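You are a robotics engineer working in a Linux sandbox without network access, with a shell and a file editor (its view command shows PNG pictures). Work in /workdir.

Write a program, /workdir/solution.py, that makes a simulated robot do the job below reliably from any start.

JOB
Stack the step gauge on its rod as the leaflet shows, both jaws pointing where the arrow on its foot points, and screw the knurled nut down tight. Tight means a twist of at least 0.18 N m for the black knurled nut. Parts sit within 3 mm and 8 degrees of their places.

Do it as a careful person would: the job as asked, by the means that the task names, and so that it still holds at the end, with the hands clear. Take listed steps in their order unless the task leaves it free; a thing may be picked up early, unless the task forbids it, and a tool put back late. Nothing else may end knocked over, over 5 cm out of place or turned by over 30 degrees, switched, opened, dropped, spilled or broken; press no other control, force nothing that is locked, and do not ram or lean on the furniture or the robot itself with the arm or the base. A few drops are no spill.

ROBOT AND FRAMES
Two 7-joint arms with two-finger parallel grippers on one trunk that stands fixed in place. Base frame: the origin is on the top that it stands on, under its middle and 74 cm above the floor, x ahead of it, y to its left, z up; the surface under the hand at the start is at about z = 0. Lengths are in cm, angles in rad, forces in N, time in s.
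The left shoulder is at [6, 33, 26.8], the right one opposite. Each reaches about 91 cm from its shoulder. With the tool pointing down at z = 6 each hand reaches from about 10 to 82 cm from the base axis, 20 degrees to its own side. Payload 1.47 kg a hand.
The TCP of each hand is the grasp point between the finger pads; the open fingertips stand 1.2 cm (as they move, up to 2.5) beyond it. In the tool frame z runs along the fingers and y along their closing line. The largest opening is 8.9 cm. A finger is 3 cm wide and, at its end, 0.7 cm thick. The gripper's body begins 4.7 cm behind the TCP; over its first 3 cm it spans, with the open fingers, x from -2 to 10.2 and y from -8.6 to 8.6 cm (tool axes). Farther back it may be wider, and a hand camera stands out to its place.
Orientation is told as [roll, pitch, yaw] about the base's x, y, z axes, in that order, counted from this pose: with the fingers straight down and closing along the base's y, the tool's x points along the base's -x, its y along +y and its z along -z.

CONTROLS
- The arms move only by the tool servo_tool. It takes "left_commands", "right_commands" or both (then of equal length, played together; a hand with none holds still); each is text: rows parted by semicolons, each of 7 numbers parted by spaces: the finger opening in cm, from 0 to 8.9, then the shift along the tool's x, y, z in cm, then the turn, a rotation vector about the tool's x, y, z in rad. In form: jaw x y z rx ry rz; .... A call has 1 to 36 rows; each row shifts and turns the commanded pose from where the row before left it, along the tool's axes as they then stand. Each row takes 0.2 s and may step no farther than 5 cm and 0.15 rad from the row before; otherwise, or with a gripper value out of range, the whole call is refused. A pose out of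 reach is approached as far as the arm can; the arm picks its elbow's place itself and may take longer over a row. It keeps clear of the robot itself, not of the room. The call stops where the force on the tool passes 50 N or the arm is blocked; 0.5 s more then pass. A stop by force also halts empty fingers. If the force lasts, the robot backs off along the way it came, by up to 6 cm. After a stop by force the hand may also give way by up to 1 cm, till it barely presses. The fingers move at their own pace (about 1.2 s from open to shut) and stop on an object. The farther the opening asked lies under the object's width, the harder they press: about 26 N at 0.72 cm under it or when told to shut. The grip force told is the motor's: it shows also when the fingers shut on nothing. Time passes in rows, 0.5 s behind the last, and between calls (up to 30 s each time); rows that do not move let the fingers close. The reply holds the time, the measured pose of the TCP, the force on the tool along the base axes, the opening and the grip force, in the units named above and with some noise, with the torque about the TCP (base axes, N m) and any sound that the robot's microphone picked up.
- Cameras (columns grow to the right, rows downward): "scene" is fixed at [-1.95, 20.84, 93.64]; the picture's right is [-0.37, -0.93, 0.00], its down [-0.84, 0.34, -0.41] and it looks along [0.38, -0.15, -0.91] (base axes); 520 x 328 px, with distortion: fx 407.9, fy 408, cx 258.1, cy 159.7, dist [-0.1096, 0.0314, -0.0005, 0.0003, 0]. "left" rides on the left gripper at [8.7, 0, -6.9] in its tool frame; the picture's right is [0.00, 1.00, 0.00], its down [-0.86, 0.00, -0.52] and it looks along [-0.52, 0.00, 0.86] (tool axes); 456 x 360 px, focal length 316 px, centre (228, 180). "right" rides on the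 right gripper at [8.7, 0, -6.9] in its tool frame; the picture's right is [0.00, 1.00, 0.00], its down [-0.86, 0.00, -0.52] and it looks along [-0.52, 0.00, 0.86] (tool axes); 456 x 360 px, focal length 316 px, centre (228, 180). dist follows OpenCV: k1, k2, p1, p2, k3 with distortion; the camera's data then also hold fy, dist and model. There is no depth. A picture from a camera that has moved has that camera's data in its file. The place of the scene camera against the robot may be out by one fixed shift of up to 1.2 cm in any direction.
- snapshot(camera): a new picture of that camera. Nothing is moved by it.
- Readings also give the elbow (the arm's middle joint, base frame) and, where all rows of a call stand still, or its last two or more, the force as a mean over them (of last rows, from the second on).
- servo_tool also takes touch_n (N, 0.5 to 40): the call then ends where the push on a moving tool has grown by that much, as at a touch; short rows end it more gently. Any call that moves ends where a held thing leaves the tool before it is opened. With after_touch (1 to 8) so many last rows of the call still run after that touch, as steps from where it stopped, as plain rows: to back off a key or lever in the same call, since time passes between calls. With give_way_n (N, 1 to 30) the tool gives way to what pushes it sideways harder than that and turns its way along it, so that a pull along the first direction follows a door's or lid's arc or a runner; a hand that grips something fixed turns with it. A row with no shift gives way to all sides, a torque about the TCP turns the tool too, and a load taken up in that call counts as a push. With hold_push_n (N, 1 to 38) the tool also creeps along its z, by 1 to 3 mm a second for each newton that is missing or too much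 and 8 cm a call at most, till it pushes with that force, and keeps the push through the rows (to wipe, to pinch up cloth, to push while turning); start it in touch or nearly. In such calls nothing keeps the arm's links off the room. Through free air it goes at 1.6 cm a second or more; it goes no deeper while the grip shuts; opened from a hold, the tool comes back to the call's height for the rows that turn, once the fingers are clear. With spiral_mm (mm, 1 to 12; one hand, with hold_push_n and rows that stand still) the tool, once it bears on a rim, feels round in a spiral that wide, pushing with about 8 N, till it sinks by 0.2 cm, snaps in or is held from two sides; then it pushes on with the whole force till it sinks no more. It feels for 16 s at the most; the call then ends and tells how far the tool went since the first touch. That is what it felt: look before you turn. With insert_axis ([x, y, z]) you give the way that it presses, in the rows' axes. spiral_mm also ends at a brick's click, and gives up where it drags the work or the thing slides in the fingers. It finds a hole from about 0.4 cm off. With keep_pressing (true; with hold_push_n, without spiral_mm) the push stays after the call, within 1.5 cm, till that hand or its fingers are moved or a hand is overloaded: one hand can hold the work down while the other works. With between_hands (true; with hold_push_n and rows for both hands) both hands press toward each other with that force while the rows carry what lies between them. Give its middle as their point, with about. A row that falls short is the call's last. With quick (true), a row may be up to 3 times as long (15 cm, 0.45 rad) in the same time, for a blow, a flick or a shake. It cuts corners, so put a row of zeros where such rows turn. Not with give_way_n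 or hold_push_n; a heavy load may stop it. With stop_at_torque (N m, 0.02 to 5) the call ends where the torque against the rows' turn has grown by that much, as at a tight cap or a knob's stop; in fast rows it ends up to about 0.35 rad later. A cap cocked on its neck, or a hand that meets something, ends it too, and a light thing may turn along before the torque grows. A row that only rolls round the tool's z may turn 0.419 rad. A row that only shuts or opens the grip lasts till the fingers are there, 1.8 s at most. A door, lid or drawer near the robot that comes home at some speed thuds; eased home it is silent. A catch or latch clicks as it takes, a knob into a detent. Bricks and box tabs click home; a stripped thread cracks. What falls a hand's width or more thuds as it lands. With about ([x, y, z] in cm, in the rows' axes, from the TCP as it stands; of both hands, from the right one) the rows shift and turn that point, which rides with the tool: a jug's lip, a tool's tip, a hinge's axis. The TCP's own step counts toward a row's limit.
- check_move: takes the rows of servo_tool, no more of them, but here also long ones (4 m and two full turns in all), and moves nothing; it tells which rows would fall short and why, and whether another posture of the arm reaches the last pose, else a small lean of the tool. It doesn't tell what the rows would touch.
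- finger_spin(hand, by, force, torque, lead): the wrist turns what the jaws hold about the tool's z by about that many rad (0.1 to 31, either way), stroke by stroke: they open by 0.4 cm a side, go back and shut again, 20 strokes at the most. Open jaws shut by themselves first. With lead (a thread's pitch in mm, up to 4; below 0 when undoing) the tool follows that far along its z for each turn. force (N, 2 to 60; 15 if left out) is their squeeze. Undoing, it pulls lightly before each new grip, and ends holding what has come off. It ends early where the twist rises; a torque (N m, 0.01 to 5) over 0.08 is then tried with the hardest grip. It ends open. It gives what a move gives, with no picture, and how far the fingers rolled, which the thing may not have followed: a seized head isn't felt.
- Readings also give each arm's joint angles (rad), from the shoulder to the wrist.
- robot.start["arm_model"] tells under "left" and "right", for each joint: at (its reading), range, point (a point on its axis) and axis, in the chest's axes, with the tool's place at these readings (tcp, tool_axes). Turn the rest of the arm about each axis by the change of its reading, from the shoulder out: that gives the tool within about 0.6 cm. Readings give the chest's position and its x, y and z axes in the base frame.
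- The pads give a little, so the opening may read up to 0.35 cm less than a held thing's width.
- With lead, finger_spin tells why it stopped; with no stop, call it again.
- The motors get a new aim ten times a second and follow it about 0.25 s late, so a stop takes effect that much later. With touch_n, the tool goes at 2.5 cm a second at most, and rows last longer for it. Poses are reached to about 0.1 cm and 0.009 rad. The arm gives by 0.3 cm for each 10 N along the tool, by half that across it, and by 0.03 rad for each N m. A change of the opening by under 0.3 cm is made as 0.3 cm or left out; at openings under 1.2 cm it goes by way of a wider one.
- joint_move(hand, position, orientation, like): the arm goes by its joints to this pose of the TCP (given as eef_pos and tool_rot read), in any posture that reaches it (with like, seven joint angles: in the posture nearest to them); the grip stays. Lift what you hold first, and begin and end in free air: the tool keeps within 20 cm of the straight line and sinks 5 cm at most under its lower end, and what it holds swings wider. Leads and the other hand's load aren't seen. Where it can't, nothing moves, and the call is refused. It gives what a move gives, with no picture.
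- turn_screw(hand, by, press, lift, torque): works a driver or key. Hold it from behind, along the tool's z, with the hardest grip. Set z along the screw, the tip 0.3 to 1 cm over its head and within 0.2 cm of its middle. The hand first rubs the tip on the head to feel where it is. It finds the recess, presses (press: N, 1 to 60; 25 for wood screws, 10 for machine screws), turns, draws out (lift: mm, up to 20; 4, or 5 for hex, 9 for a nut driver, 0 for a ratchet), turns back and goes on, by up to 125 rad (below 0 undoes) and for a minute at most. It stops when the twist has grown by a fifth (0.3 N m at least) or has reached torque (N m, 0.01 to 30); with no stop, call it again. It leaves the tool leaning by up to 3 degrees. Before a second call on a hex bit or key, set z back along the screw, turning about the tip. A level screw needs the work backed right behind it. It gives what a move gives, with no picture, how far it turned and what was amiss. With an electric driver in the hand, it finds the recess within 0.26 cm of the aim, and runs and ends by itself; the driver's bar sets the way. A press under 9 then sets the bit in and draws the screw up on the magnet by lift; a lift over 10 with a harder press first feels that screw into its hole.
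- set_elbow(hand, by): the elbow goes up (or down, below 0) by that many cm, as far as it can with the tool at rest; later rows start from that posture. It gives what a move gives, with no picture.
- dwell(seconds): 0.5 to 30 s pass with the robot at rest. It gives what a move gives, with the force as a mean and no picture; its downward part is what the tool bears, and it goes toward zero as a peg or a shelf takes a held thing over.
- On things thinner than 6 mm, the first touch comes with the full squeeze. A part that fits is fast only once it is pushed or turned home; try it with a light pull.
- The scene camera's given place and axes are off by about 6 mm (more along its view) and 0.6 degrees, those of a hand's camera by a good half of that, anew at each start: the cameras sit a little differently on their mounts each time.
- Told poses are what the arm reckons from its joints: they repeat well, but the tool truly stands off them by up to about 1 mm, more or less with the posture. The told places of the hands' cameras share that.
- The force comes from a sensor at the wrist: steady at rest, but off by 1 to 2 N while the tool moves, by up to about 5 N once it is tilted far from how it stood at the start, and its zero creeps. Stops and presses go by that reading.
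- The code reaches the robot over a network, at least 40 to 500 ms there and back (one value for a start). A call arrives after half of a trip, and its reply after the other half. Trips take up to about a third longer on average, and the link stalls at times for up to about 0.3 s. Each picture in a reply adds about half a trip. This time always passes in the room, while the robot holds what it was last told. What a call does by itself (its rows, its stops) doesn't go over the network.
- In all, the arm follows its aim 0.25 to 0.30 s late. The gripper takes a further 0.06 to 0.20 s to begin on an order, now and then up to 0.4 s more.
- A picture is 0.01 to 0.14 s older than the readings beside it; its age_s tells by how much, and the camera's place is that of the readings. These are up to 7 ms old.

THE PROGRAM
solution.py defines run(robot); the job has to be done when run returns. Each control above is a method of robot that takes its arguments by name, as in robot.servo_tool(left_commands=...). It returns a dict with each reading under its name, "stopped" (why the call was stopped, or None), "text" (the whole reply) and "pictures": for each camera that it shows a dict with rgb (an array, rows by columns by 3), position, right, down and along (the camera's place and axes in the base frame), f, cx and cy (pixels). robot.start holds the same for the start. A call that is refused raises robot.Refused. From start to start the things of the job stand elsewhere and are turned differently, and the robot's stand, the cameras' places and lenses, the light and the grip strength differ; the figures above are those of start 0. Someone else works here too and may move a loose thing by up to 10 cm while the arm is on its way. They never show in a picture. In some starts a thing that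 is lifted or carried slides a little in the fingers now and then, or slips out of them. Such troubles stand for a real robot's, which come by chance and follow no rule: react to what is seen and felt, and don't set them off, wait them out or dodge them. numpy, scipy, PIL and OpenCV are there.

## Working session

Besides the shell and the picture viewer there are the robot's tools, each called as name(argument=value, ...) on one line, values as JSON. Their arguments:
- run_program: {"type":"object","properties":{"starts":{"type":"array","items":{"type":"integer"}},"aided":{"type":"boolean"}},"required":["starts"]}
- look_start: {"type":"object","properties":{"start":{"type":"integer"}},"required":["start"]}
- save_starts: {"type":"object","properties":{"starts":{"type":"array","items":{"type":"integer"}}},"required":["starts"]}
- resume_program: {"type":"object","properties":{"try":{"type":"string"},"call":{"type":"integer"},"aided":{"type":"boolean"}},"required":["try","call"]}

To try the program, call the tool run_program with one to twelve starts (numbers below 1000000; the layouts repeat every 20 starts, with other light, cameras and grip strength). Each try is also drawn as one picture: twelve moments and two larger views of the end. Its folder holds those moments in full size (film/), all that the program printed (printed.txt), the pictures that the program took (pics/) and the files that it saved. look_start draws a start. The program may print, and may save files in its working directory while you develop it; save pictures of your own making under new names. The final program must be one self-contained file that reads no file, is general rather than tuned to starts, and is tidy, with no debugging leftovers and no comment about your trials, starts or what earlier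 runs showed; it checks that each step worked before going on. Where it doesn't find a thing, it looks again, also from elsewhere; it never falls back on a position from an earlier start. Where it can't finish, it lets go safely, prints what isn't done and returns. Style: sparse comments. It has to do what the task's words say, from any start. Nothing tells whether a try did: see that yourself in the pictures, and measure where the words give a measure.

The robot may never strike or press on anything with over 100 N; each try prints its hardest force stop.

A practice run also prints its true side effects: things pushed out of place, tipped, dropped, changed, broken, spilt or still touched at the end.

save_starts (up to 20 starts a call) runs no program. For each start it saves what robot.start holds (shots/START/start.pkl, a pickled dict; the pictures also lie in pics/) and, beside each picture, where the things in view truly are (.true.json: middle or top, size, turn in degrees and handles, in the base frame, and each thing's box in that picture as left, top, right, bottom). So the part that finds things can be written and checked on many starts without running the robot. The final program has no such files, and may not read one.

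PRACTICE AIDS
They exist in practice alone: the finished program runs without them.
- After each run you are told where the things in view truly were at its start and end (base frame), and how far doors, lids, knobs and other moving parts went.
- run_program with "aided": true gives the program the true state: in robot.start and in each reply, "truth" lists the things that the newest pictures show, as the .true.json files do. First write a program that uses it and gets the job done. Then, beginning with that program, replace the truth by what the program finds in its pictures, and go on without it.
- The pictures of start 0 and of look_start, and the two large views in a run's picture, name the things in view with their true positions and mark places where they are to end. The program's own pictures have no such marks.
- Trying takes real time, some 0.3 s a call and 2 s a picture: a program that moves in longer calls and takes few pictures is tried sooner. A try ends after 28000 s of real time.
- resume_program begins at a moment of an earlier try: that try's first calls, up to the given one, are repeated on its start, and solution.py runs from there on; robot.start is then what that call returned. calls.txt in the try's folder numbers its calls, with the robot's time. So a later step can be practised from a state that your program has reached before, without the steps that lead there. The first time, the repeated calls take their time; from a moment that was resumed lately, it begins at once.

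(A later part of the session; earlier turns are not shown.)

View /workdir/v/scenes1.png

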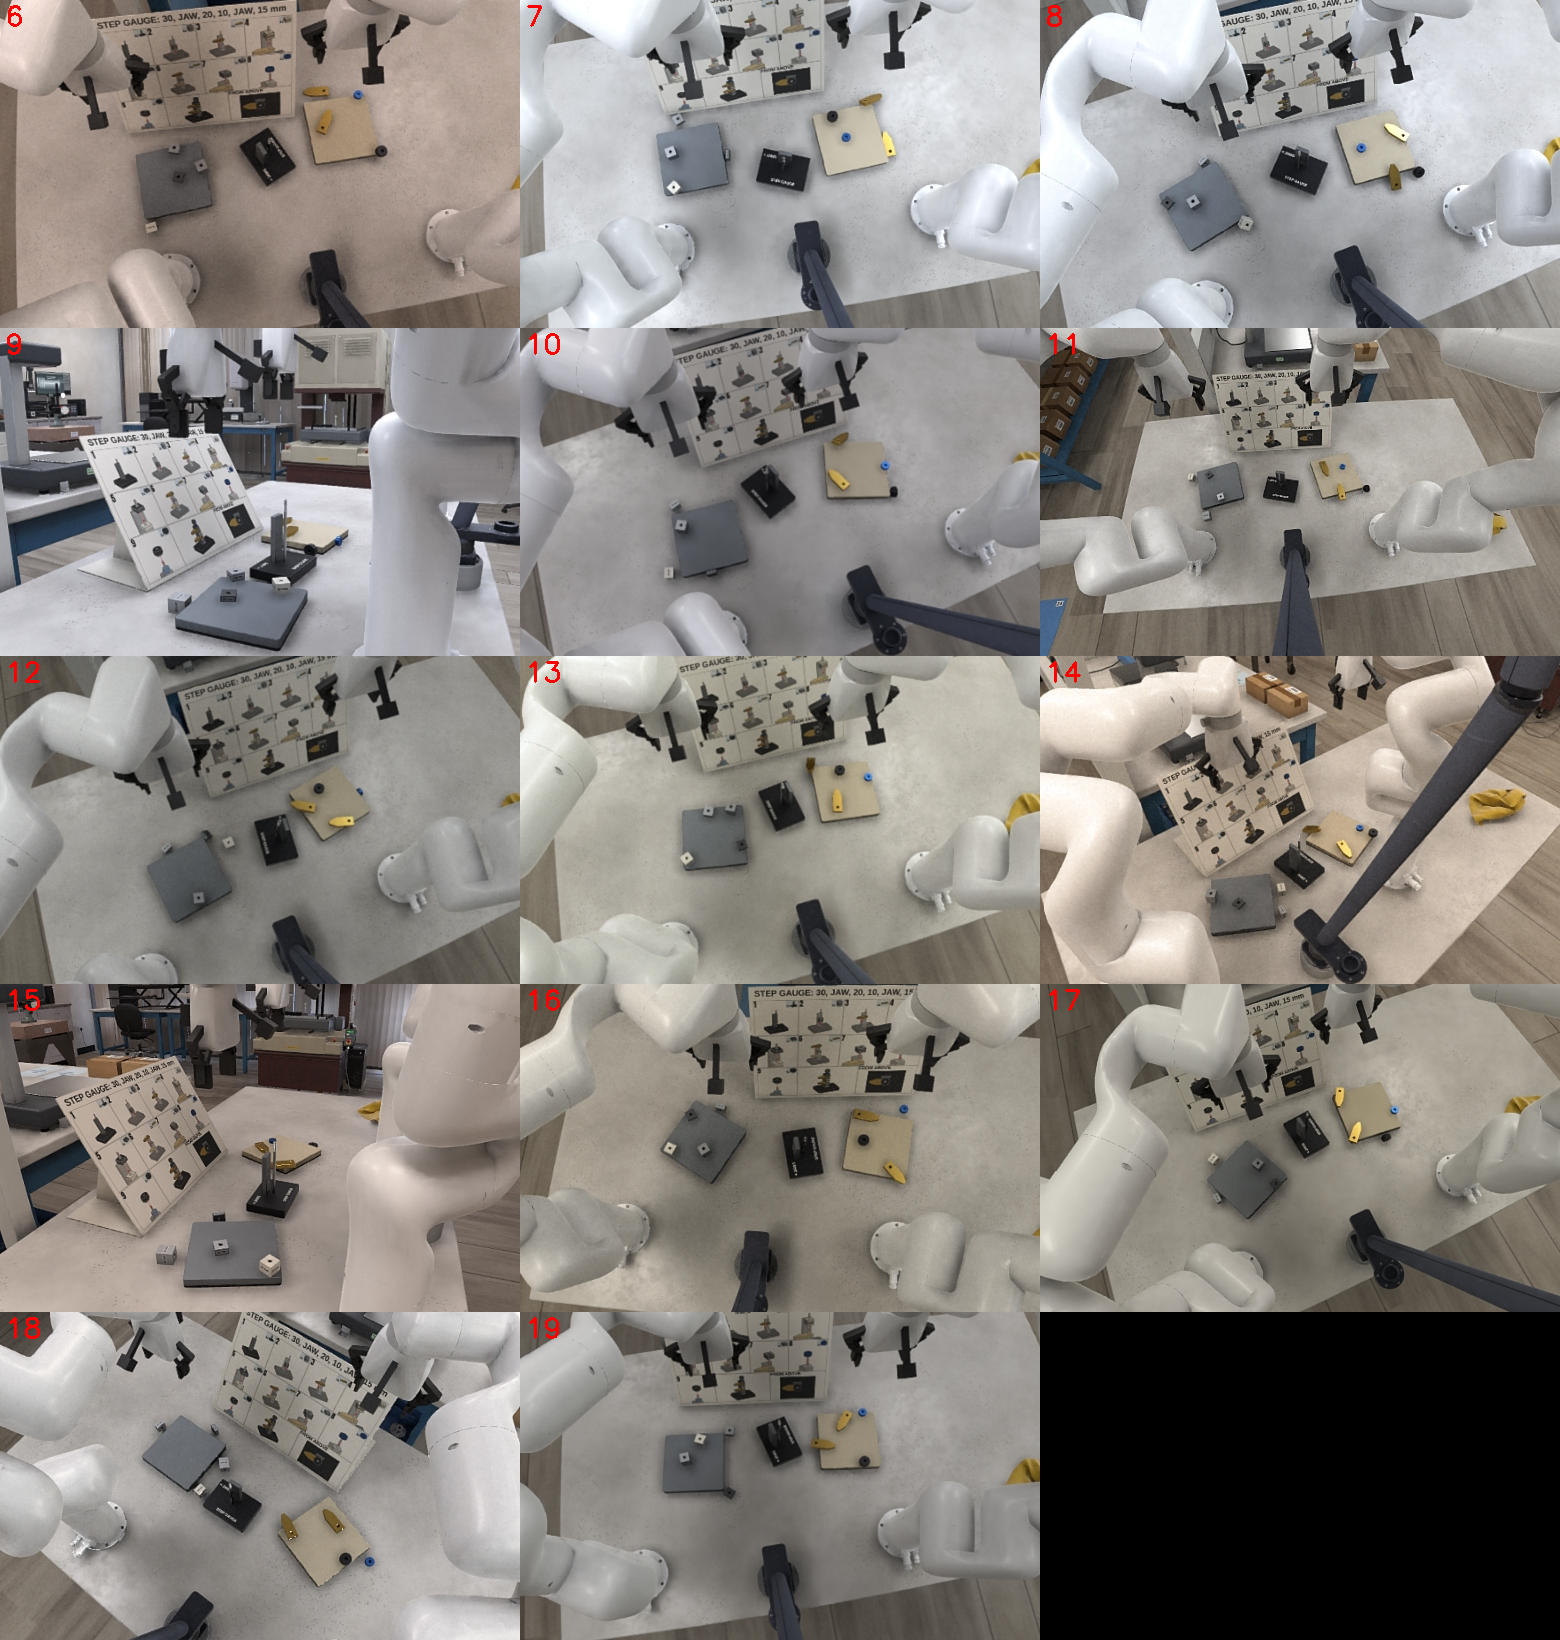

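```bash
mkdir -p /workdir/dev; cd /workdir; cat > dev/base.py <<'EOF'
import numpy as np, cv2, pickle
from scipy.spatial.transform import Rotation as Rot
R0=np.diag([-1.,1,-1])
def rot_of(rpy): return Rot.from_euler('xyz',rpy).as_matrix()@R0
def rpy_of(R): return Rot.from_matrix(R@R0).as_euler('xyz')
class Bot:
    def __init__(s,robot):
        s.r=robot; s.last=robot.start; s.jaw={'left':8.9,'right':8.9}; s.n=0; s.log=[]
    def pose(s,h): return np.array(s.last[h+'_eef_pos']),rot_of(s.last[h+'_tool_rot'])
    def move(s,h,p,R,jaw=None,**kw):
        if jaw is not None: s.jaw[h]=jaw
        p0,Ra=s.pose(h); p=np.array(p,float)
        rv=Rot.from_matrix(Ra.T@R).as_rotvec()
        n=int(max(1,np.ceil(np.linalg.norm(p-p0)/3),np.ceil(np.linalg.norm(rv)/0.13)))
        rows=[]
        for i in range(n):
            Ri=Ra@Rot.from_rotvec(rv*i/n).as_matrix()
            rows.append(' '.join('%.4f'%v for v in [s.jaw[h],*(Ri.T@(p-p0)/n),*(rv/n)]))
        for i in range(0,n,36):
            s.last=s.r.servo_tool(**{h+'_commands':';'.join(rows[i:i+36])},**kw)
        p1,R1=s.pose(h)
        print(h,'->',p1,np.round(p1-p,2),np.round(Rot.from_matrix(R1@R.T).as_rotvec(),3),s.last['stopped'],s.last[h+'_joint angles'],list(s.last.get('pictures',{})))
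        return s.last
    def snap(s,c,name):
        r=s.r.snapshot(camera=c); p=r['pictures'][c]
        s.log.append(dict(name=name,cam=c,pic=p,read={k:v for k,v in r.items() if k!='pictures'}))
        pickle.dump(s.log,open('log.pkl','wb'))
        return p
def cam_pose(target,az,el,dist):
    """tool pose whose camera looks at target, heading az, looking down by el"""
    pitch=-(np.pi/2-el-np.arctan2(.517,.856))
    R=rot_of([0,pitch,az])
    along=R@np.array([-.517,0,.856])
    return np.array(target)-dist*along-R@np.array([8.7,0,-6.9]),R
EOF
cat dev/base.py > solution.py; cat >> solution.py <<'EOF'
def run(robot):
    b=Bot(robot)
    print({k:v for k,v in robot.start.items() if k=='truth'})
    d=np.radians
    b.move('right',[35,-25,32],rot_of([0,0,0]))
    r=b.move('left',*cam_pose([56,10,13],0,d(35),40)); b.snap('left','leaflet')
    print(r['text'])
    for y in (19,1):
        for z,x in((19,58),(9,53)):
            b.move('left',*cam_pose([x,y,z],0,d(40),24)); b.snap('left','leaflet')
    b.move('left',[30,15,30],rot_of([0,0,0]))
    for az,el,dist in((0,85,32),(-22,59,24),(-22,40,24),(-65,45,24),(-112,45,24)):
        b.move('left',*cam_pose([35,10.4,8],d(az),d(el),dist)); b.snap('left','foot')
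        b.snap('scene','s')
EOF
```

```text
(no output)
```

run_program(starts=[0], aided=true)

```text
start 0: the program ran to its end; ended at 24 s after 27 calls; force stops 0; side effects: none; picture: runs/002_start0/film.png
truly, at the start (base frame, cm): step gauge foot middle [34.2, 10.4, 7.3], turned -112.0 degrees; tall steel stacking block middle [42.8, 42.4, 1.2], turned -14.0 degrees; measuring jaw middle [42.2, -16.3, 0.5], turned 94.0 degrees; white ceramic stacking block middle [33.7, 36.4, 2.8], turned -25.0 degrees; grey carbide stacking block middle [43.6, 25.3, 2.3], turned 70.0 degrees; measuring jaw middle [26.8, -10.4, 2.3], turned -85.0 degrees; short steel stacking block middle [39.5, 32.5, 2.6], turned -138.0 degrees; blue thrust collar middle [31.5, -7.3, 2.3], turned 97.0 degrees; black knurled nut middle [33.0, -19.4, 2.6], turned -156.0 degrees; grey step gauge board middle [37.2, 30.3, 0.9], turned -77.0 degrees; beige step gauge board middle [31.5, -12.5, 0.9], turned -85.0 degrees; step gauge leaflet middle [59.0, 9.9, 13.3], turned -88.0 degrees
truly, at the end (base frame, cm): step gauge foot middle [34.2, 10.4, 7.3], turned -112.0 degrees; tall steel stacking block middle [42.8, 42.4, 1.2], turned -14.0 degrees; measuring jaw middle [42.2, -16.3, 0.5], turned 94.0 degrees; white ceramic stacking block middle [33.7, 36.4, 2.8], turned -25.0 degrees; grey carbide stacking block middle [43.6, 25.3, 2.3], turned 70.0 degrees; measuring jaw middle [26.8, -10.4, 2.3], turned -85.0 degrees; short steel stacking block middle [39.5, 32.5, 2.6], turned -138.0 degrees; blue thrust collar middle [31.5, -7.3, 2.3], turned 97.0 degrees; black knurled nut middle [33.0, -19.4, 2.6], turned -156.0 degrees; grey step gauge board middle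 [37.2, 30.3, 0.9], turned -77.0 degrees; step gauge leaflet middle [59.0, 9.9, 13.3], turned -88.0 degrees; beige step gauge board middle [31.5, -12.5, 0.9], turned -85.0 degrees
ot_top_z': [0.0, 1.8]}, {'name': 'step gauge leaflet', 'centre': [59.0, 9.9, 13.3], 'size': [42.0, 19.3, 26.5], 'yaw': -88.0, 'tilt': 0, 'foot_top_z': [0.0, 26.5]}]}
right -> [ 34.98 -25.03  32.  ] [-0.02 -0.03  0.  ] [ 0.004 -0.002  0.   ] None [0.773, -0.668, -0.361, 2.318, -0.22, 1.461, -2.632] []
left -> [33.91  9.95 33.13] [-0.07 -0.05 -0.02] [ 0. -0.  0.] None [1.311, -0.677, -0.319, 2.393, -0.593, 1.229, -1.948] []
time_s: 3.6
left_eef_pos: [33.91, 9.95, 33.13]
left_tool_rot: [0.0, -0.417, 0.0]
left_contact_force: [0.5, 0.2, 0.2]
left_ft_torque: [-0.01, 0.07, -0.01]
left_grip_width: 8.89
left_grasp_force: 0.0
left_joint angles: [1.311, -0.677, -0.319, 2.393, -0.593, 1.229, -1.948]
left_elbow: [3.91, 47.37, 52.82]
right_eef_pos: [35.01, -25.03, 32.0]
right_tool_rot: [0.0, 0.0, 0.0]
right_contact_force: [0.1, -0.1, 0.1]
right_ft_torque: [0.02, 0.02, 0.01]
right_grip_width: 8.89
right_grasp_force: 0.0
right_joint angles: [0.773, -0.665, -0.36, 2.316, -0.22, 1.461, -2.632]
right_elbow: [-2.88, -44.3, 52.89]
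left joints allow a turn about the tool's z of: [1.571, -6.109]
chest position: [-0.01, 0.02, 26.8]
chest axes: [[1.0, 0.0, 0.0], [0.0, 1.0, 0.0], [0.0, 0.0, 1.0]]
left -> [50.13 19.   30.79] [0.05 0.   0.08] [ 0.003 -0.001 -0.003] None [1.319, -0.445, -0.82, 2.183, -0.565, 1.035, -2.407] []
left -> [45.02 19.02 20.64] [-0.06  0.02 -0.07] [-0.005 -0.001  0.   ] None [1.237, -0.51, -0.806, 2.525, -0.724, 0.796, -2.225] []
left -> [50.18  0.94 30.68] [ 0.1  -0.06 -0.03] [-0.004 -0.001  0.001] None [1.464, 0.037, -0.773, 1.871, -0.215, 0.997, -2.351] []
left -> [45.09  1.07 20.8 ] [0.01 0.07 0.09] [0.002 0.001 0.003] None [1.468, -0.016, -0.707, 2.196, -0.349, 0.749, -2.149] []
left -> [30.   14.96 29.97] [ 0.   -0.04 -0.03] [ 0.002 -0.005 -0.002] None [1.426, -0.764, -0.552, 2.367, -0.379, 1.466, -2.094] []
left -> [36.96 10.49 29.75] [-0.02  0.09 -0.1 ] [-0.     0.008  0.002] None [1.702, 0.037, -1.234, 1.813, 0.237, 1.735, -2.691] []
left -> [31.63 11.72 21.73] [ 0.04 -0.06  0.08] [-0.002  0.001 -0.   ] None [1.581, -0.654, -0.77, 2.484, -0.466, 1.201, -2.419] []
left -> [27.73 13.35 19.75] [ 0.07 -0.02  0.04] [ 0.001 -0.007  0.   ] None [1.354, -0.991, -0.506, 2.88, -0.738, 1.018, -2.176] []
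left -> [32.07 16.65 20.35] [-0.03  0.02 -0.01] [ 0.002  0.003 -0.002] None [1.553, -1.206, -0.913, 2.71, -0.852, 1.248, -3.061] []
left -> [34.29 16.54 20.43] [-3.28 -0.23  0.07] [0.008 0.006 0.48 ] None [2.227, -2.019, -0.864, 2.517, -1.276, 2.101, -3.063] []
```

```bash
cd /workdir; ls -R runs/002_start0 | head -70; cat runs/002_start0/calls.txt | cut -c1-200 | head; cat > dev/sheet.py <<'EOF'
import sys,pickle,cv2,numpy as np
def sheet(ims,cols,out,scale=1.0):
    ims=[cv2.resize(i,None,fx=scale,fy=scale,interpolation=cv2.INTER_CUBIC) for i in ims]
    h=max(i.shape[0] for i in ims); w=max(i.shape[1] for i in ims)
    ims=[cv2.copyMakeBorder(i,0,h-i.shape[0],0,w-i.shape[1],0) for i in ims]
    while len(ims)%cols: ims.append(ims[0]*0)
    cv2.imwrite(out,np.vstack([np.hstack(ims[i:i+cols]) for i in range(0,len(ims),cols)]))
EOF
python3 -c "
import sys; sys.path.insert(0,'dev')
from sheet import *
L=pickle.load(open('runs/002_start0/log.pkl','rb'))
sheet([l['pic']['rgb'][::-1,::-1,::-1] for l in L if l['name']=='leaflet'][1:],2,'v/a.png',1.9)
sheet([l['pic']['rgb'][::-1,::-1,::-1] for l in L if l['name']=='foot']+[L[0]['pic']['rgb'][::-1,::-1,::-1]],3,'v/b.png',1.4)
"
```

```text
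runs/002_start0:
calls.txt
film
film.png
log.pkl
pics
printed.txt
solution.py

runs/002_start0/film:
00_0s.png
01_6s.png
02_6s.png
03_11s.png
04_16s.png
05_19s.png
06_19s.png
07_20s.png
08_22s.png
09_24s.png
10_24s.png
11_24s.png

runs/002_start0/pics:
000_left.json
000_left.png
000_right.json
000_right.png
000_scene.json
000_scene.png
003_left.json
003_left.png
006_left.json
006_left.png
008_left.json
008_left.png
010_left.json
010_left.png
013_left.json
013_left.png
016_left.json
016_left.png
017_scene.json
017_scene.png
019_left.json
019_left.png
020_scene.json
020_scene.png
022_left.json
022_left.png
023_scene.json
023_scene.png
025_left.json
025_left.png
026_scene.json
026_scene.png
028_left.json
028_left.png
029_scene.json
029_scene.png
1 1.6 s servo_tool
2 3.6 s servo_tool
3 3.7 s snapshot
4 5.8 s servo_tool
5 5.8 s snapshot
6 7.3 s servo_tool
7 7.4 s snapshot
8 9.7 s servo_tool
9 9.7 s snapshot
10 11.2 s servo_tool
```

View /workdir/v/a.png

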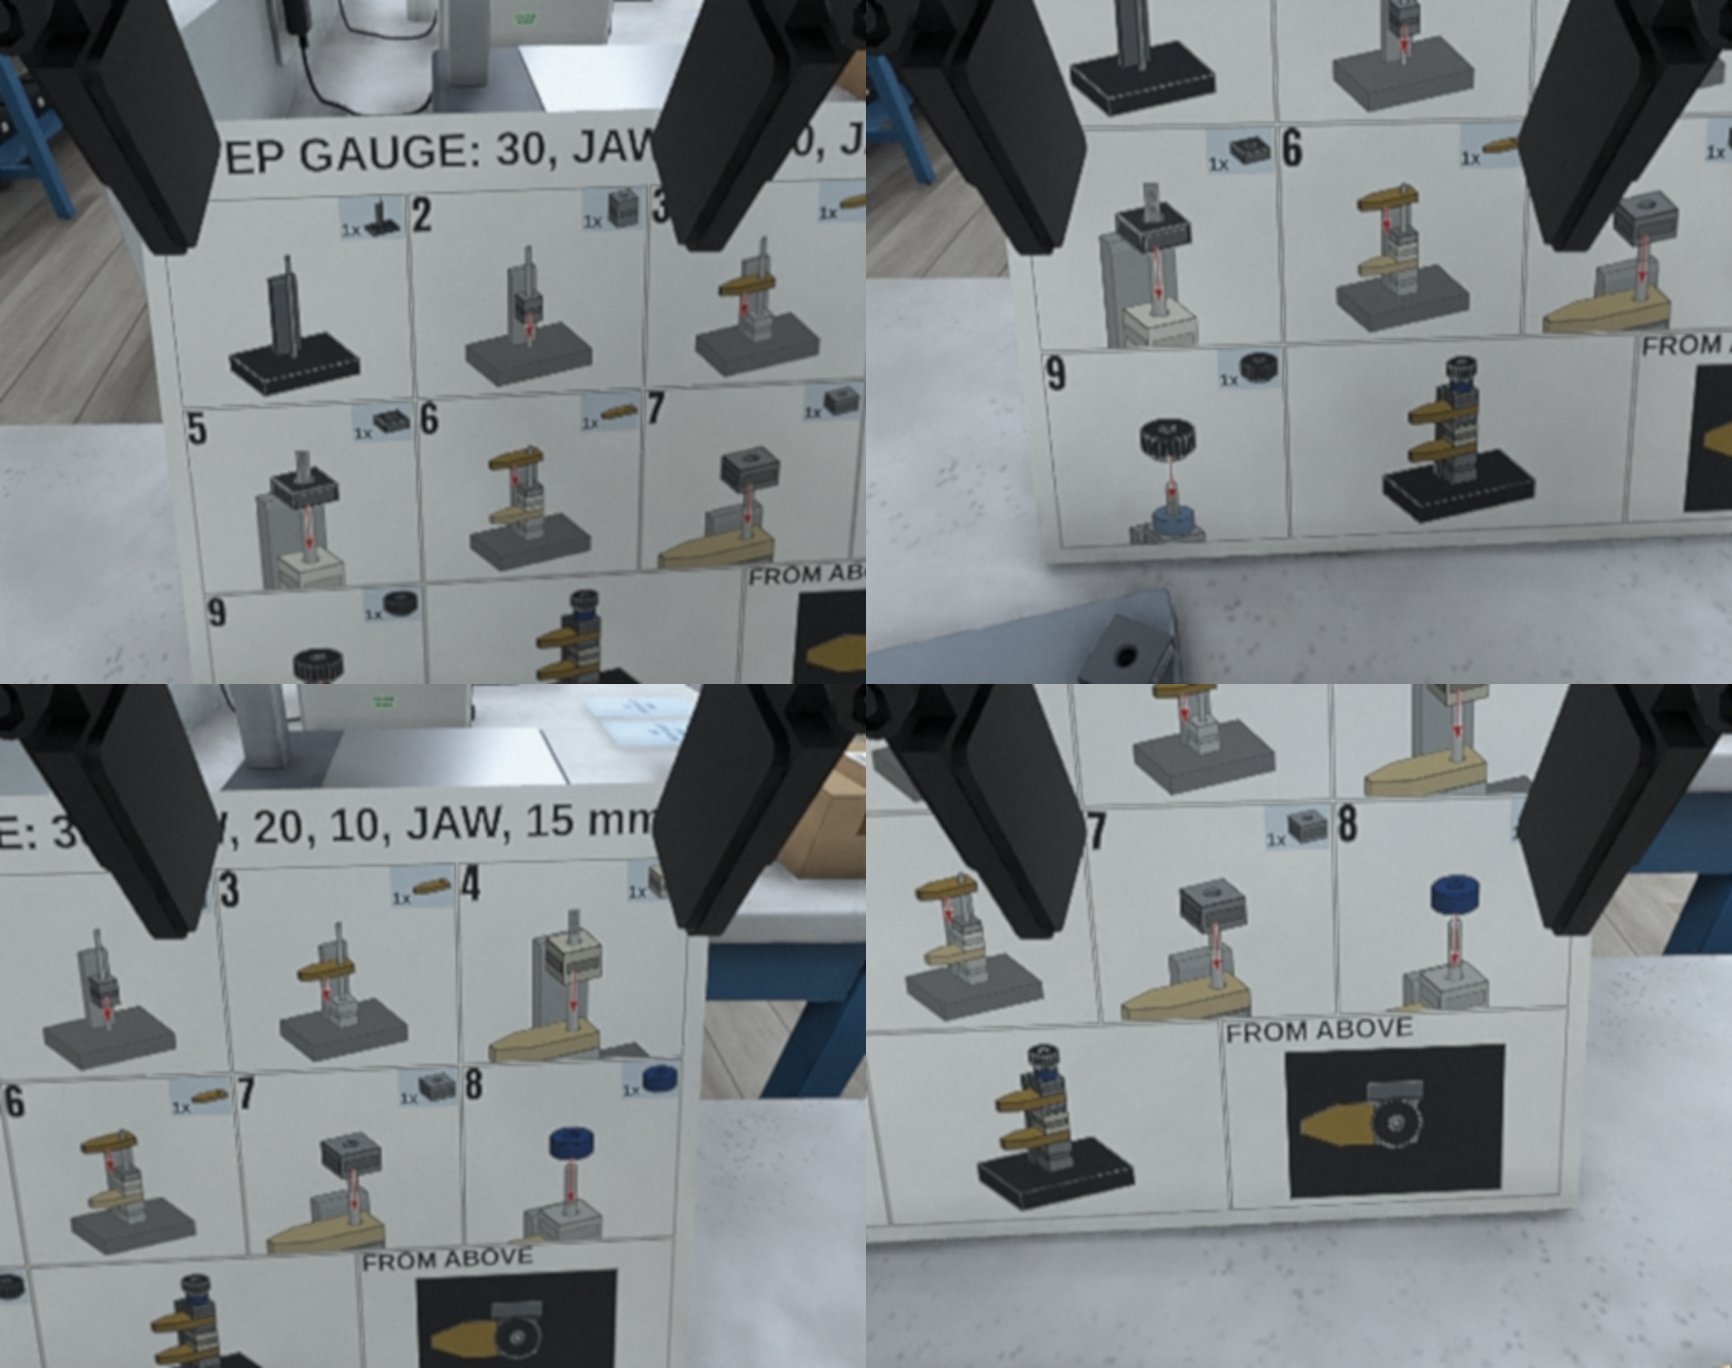

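View /workdir/v/b.png

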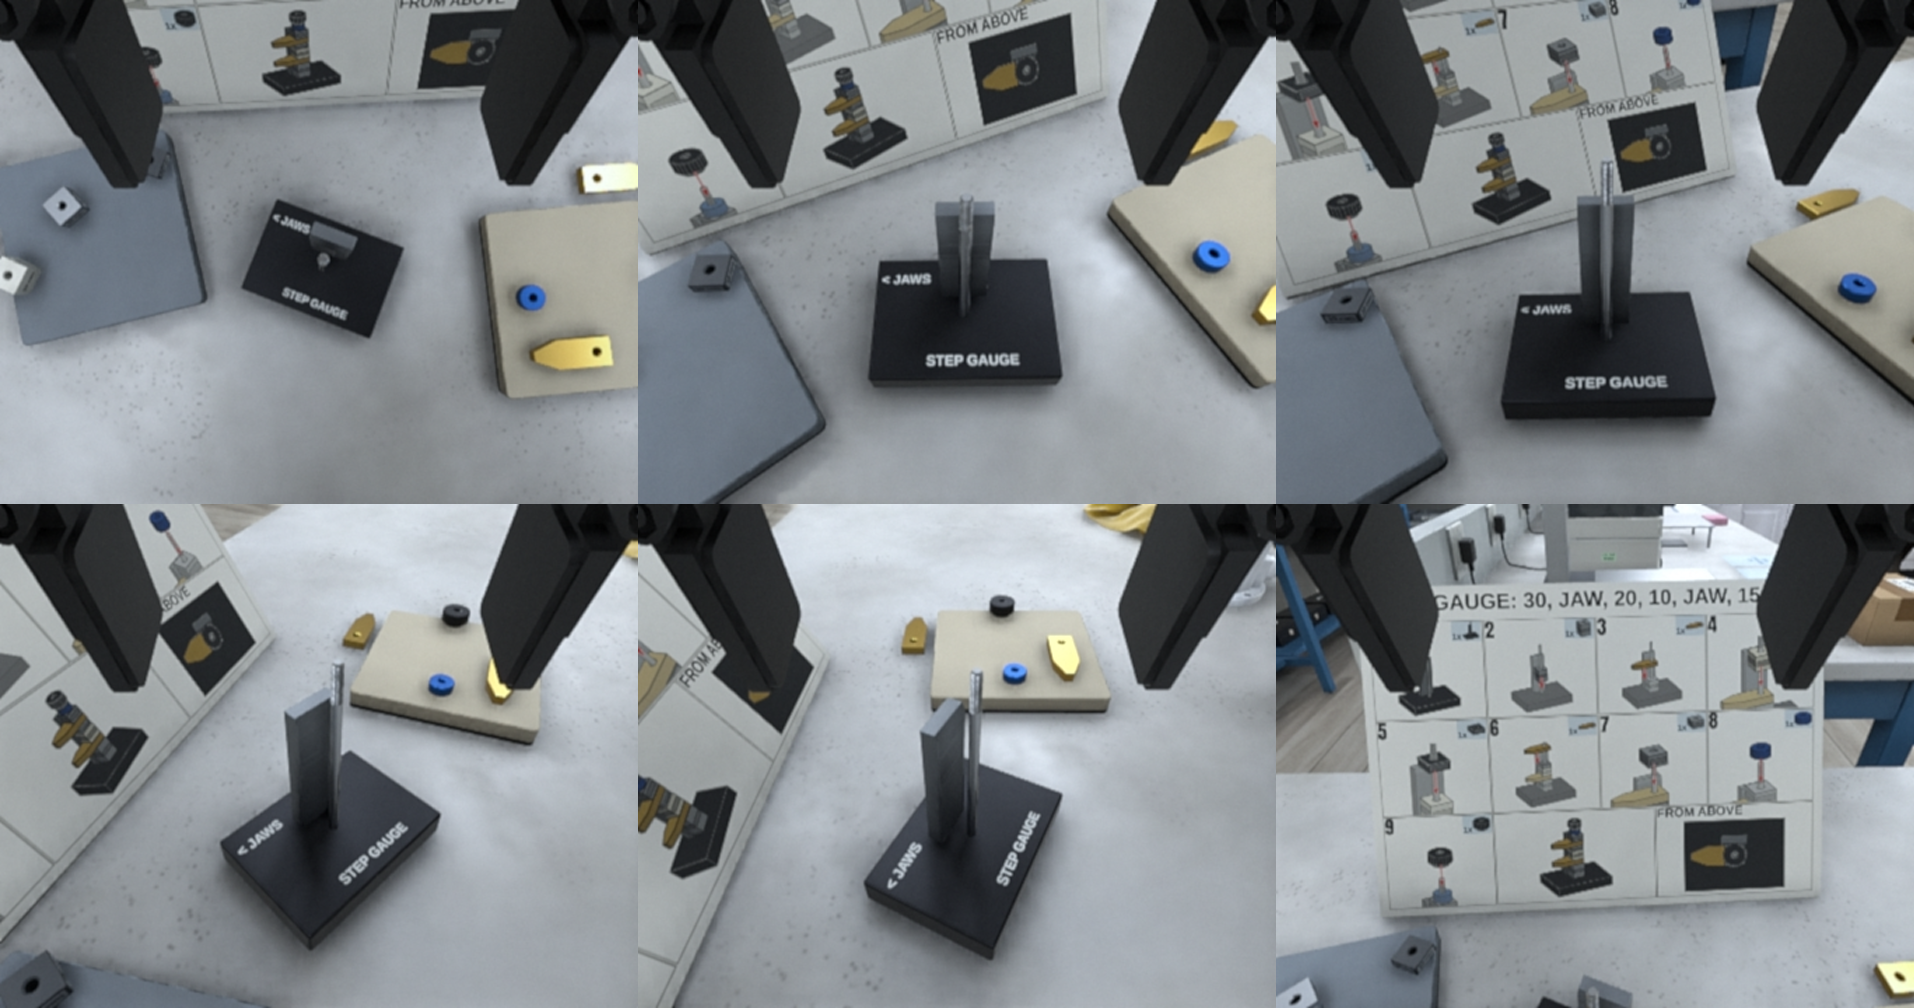

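View /workdir/runs/002_start0/film.png

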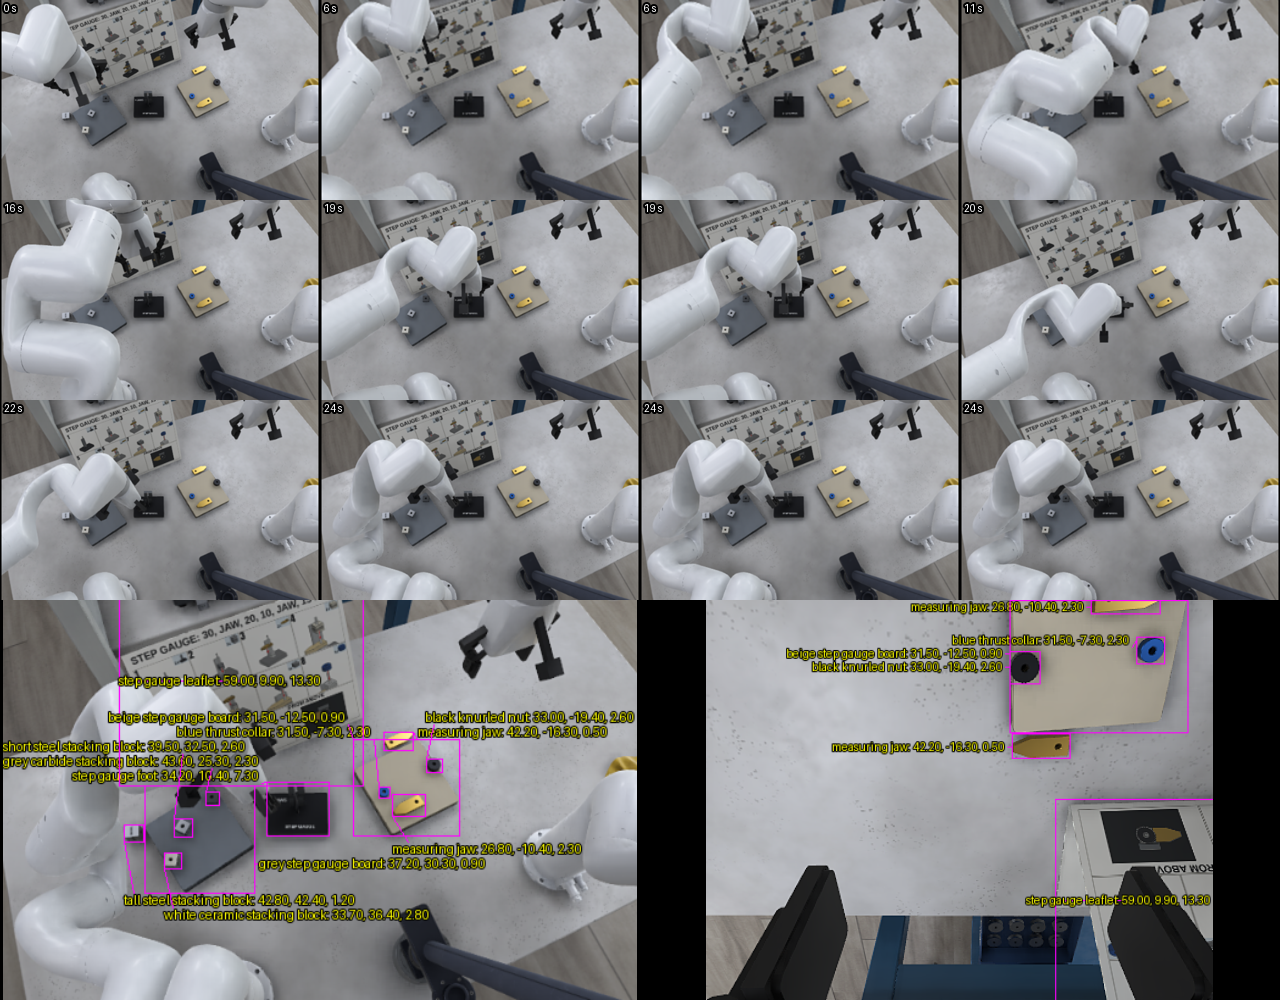

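```bash
cd /workdir; cat dev/base.py > solution.py; cat >> solution.py <<'EOF'
def run(robot):
    b=Bot(robot)
    d=np.radians
    for tgt,views in (([42.8,42.4,1.2],((0,65,14),(60,45,14))),([33.7,36.4,2.8],((0,65,14),)),([39.5,32.5,2.6],((0,65,14),)),([43.6,25.3,2.3],((0,70,14),))):
        for az,el,dist in views:
            b.move('left',*cam_pose(tgt,d(az),d(el),dist+2)); b.snap('left','part')
    b.move('left',[35,25,26],rot_of([0,0,0]))
    for az,el,dist in ((-22,88,15),(68,35,13),(-22,30,13)):
        b.move('left',b.pose('left')[0]*[1,1,0]+[0,0,26],b.pose('left')[1])
        p,R=cam_pose([34.2,10.4,15.5],d(az),d(el),dist)
        b.move('left',p*[1,1,0]+[0,0,26],R)
        b.move('left',p,R); b.snap('left','rod')
    b.move('left',[35,30,28],rot_of([0,0,0]))
    for tgt,views in (([26.8,-10.4,2.3],((0,85,15),)),([42.2,-16.3,0.5],((0,85,15),)),([31.5,-7.3,2.3],((0,60,15),)),([33,-19.4,2.6],((0,60,15),))):
        for az,el,dist in views:
            b.move('right',*cam_pose(tgt,d(az),d(el),dist+1)); b.snap('right','part')
    b.move('right',[35,-15,30],rot_of([0,0,0]),jaw=2.4)
    b.move('left',*cam_pose([35,-15,36],d(-60),d(10),36)); b.snap('left','grip')
    b.move('right',[35,-15,30],rot_of([0,0,d(30)]));b.snap('left','grip')
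    b.move('right',[35,-15,30],rot_of([0,0,d(120)]));b.snap('left','grip')
    b.move('right',[35,-15,30],rot_of([0,0,d(120)]),jaw=8.9);robot.dwell(seconds=1);b.snap('left','grip')
EOF
```

```text
(no output)
```

run_program(starts=[20], aided=true)

```text
start 20: the program ran to its end; ended at 67 s after 42 calls; force stops 0; side effects: none; picture: runs/003_start20/film.png
truly, at the start (base frame, cm): step gauge foot middle [34.2, 10.4, 7.3], turned -112.0 degrees; tall steel stacking block middle [42.8, 42.4, 1.2], turned -14.0 degrees; measuring jaw middle [42.2, -16.3, 0.5], turned 94.0 degrees; white ceramic stacking block middle [33.7, 36.4, 2.8], turned -25.0 degrees; grey carbide stacking block middle [43.6, 25.3, 2.3], turned 70.0 degrees; measuring jaw middle [26.8, -10.4, 2.3], turned -85.0 degrees; short steel stacking block middle [39.6, 32.4, 2.6], turned -138.0 degrees; blue thrust collar middle [31.5, -7.3, 2.3], turned 97.0 degrees; black knurled nut middle [33.0, -19.4, 2.6], turned -156.0 degrees; grey step gauge board middle [37.2, 30.3, 0.9], turned -77.0 degrees; beige step gauge board middle [31.5, -12.5, 0.9], turned -85.0 degrees; step gauge leaflet middle [59.0, 9.9, 13.3], turned -88.0 degrees
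truly, at the end (base frame, cm): step gauge foot middle [34.2, 10.4, 7.3], turned -112.0 degrees; tall steel stacking block middle [42.8, 42.4, 1.2], turned -14.0 degrees; measuring jaw middle [42.2, -16.3, 0.5], turned 94.0 degrees; white ceramic stacking block middle [33.7, 36.4, 2.8], turned -25.0 degrees; measuring jaw middle [26.8, -10.4, 2.3], turned -85.0 degrees; short steel stacking block middle [39.6, 32.4, 2.6], turned -138.0 degrees; blue thrust collar middle [31.5, -7.3, 2.3], turned 97.0 degrees; black knurled nut middle [33.0, -19.4, 2.6], turned -156.0 degrees; beige step gauge board middle [31.5, -12.5, 0.9], turned -85.0 degrees; step gauge leaflet middle [59.0, 9.9, 13.3], turned -88.0 degrees
t -> [34.83 25.15 25.98] [ 0.    0.01 -0.02] [0. 0. 0.] None [1.171, -0.852, -0.677, 2.475, -0.499, 1.407, -2.374] []
left -> [37.58  9.57 25.93] [-0.07  0.56 -0.07] [-0.021 -0.002 -0.009] None [1.267, 0.183, -0.757, 1.766, 0.188, 1.74, -3.068] []
left -> [37.72  8.53 20.34] [ 0.07 -0.48  0.11] [0.016 0.006 0.003] None [1.236, 0.278, -0.712, 1.826, 0.227, 1.63, -3.07] []
left -> [37.53  9.33 24.68] [-0.19  0.8  -1.32] [0.066 0.04  0.024] None [1.203, 0.286, -0.7, 1.698, 0.199, 1.812, -3.026] []
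left -> [34.36  9.84 27.18] [ 0.12 -0.65  1.18] [-0.062 -0.043 -0.023] None [1.237, -0.305, -0.291, 2.222, -0.443, 1.389, -0.878] []
left -> [34.25 10.52 20.12] [ 0.01  0.03 -0.05] [-0.001  0.004  0.003] None [1.213, -0.19, -0.307, 2.318, -0.431, 1.26, -0.852] []
left -> [34.19 10.48 26.04] [-0.06 -0.04  0.04] [ 0.001 -0.002 -0.002] None [1.206, -0.248, -0.276, 2.203, -0.419, 1.428, -0.895] []
left -> [33.95 10.49 25.94] [ 0.04 -0.03 -0.06] [-0.002 -0.004 -0.002] None [1.396, -0.887, -0.539, 2.709, -0.867, 0.944, -2.157] []
left -> [33.89 10.57 20.15] [-0.02  0.05 -0.01] [0.005 0.005 0.001] None [1.374, -0.799, -0.634, 2.808, -1.0, 0.777, -2.066] []
left -> [34.96 29.99 28.01] [-0.04 -0.01  0.01] [-0.003 -0.007  0.002] None [1.192, -0.991, -0.726, 2.421, -0.59, 1.566, -2.402] []
right -> [ 30.1  -10.41   8.15] [-0.08 -0.01 -0.06] [-0.004  0.003  0.004] None [0.599, 0.082, 0.0, 2.395, 0.284, 1.072, -2.735] []
right -> [ 45.63 -16.37   6.5 ] [ 0.05 -0.07  0.09] [-0.002 -0.004 -0.004] None [0.412, 0.429, -0.094, 1.95, 0.19, 1.204, -2.927] []
right -> [32.   -7.26  9.19] [-0.06  0.04  0.1 ] [ 0.007  0.003 -0.003] None [0.668, -0.099, 0.105, 2.59, 0.051, 0.663, -2.407] []
right -> [ 33.59 -19.42   9.39] [ 0.03 -0.02  0.  ] [ 0.002  0.002 -0.   ] None [0.574, -0.302, -0.131, 2.773, -0.042, 0.688, -2.66] []
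right -> [ 34.92 -14.94  29.97] [-0.08  0.06 -0.03] [-0.007 -0.002  0.004] None [0.621, -0.469, -0.047, 2.281, -0.028, 1.332, -2.56] []
left -> [22.71  6.25 44.35] [-0.02  0.    0.08] [-0.002  0.004  0.004] None [1.607, -1.255, -0.283, 2.581, -0.634, 1.016, -2.665] []
right -> [ 35.   -14.95  29.95] [ 0.    0.05 -0.05] [ 0.    -0.004  0.   ] None [0.724, -0.476, -0.133, 2.285, -0.065, 1.328, -3.044] []
right -> [ 35.01 -14.88  29.92] [ 0.01  0.12 -0.08] [-0.001  0.002 -0.228] None [2.991, -1.887, -0.414, 2.072, -1.21, 2.721, -3.058] []
right -> [ 35.02 -14.93  29.95] [ 0.02  0.07 -0.05] [ 0.     0.    -0.228] None [2.99, -1.887, -0.414, 2.072, -1.208, 2.721, -3.058] []
```

```bash
cd /workdir; ls runs
```

```text
002_start0
003_start20
```

```bash
cd /workdir; python3 -c "
import sys; sys.path.insert(0,'dev')
from sheet import *
L=pickle.load(open('runs/003_start20/log.pkl','rb'))
sheet([l['pic']['rgb'][::-1,::-1,::-1][70:290,108:348] for l in L if l['name'] in('part','rod')],4,'v/a.png',1.9)
sheet([l['pic']['rgb'][::-1,::-1,::-1] for l in L if l['name']=='grip'],2,'v/b.png',1.6)
"
```

```text
(no output)
```

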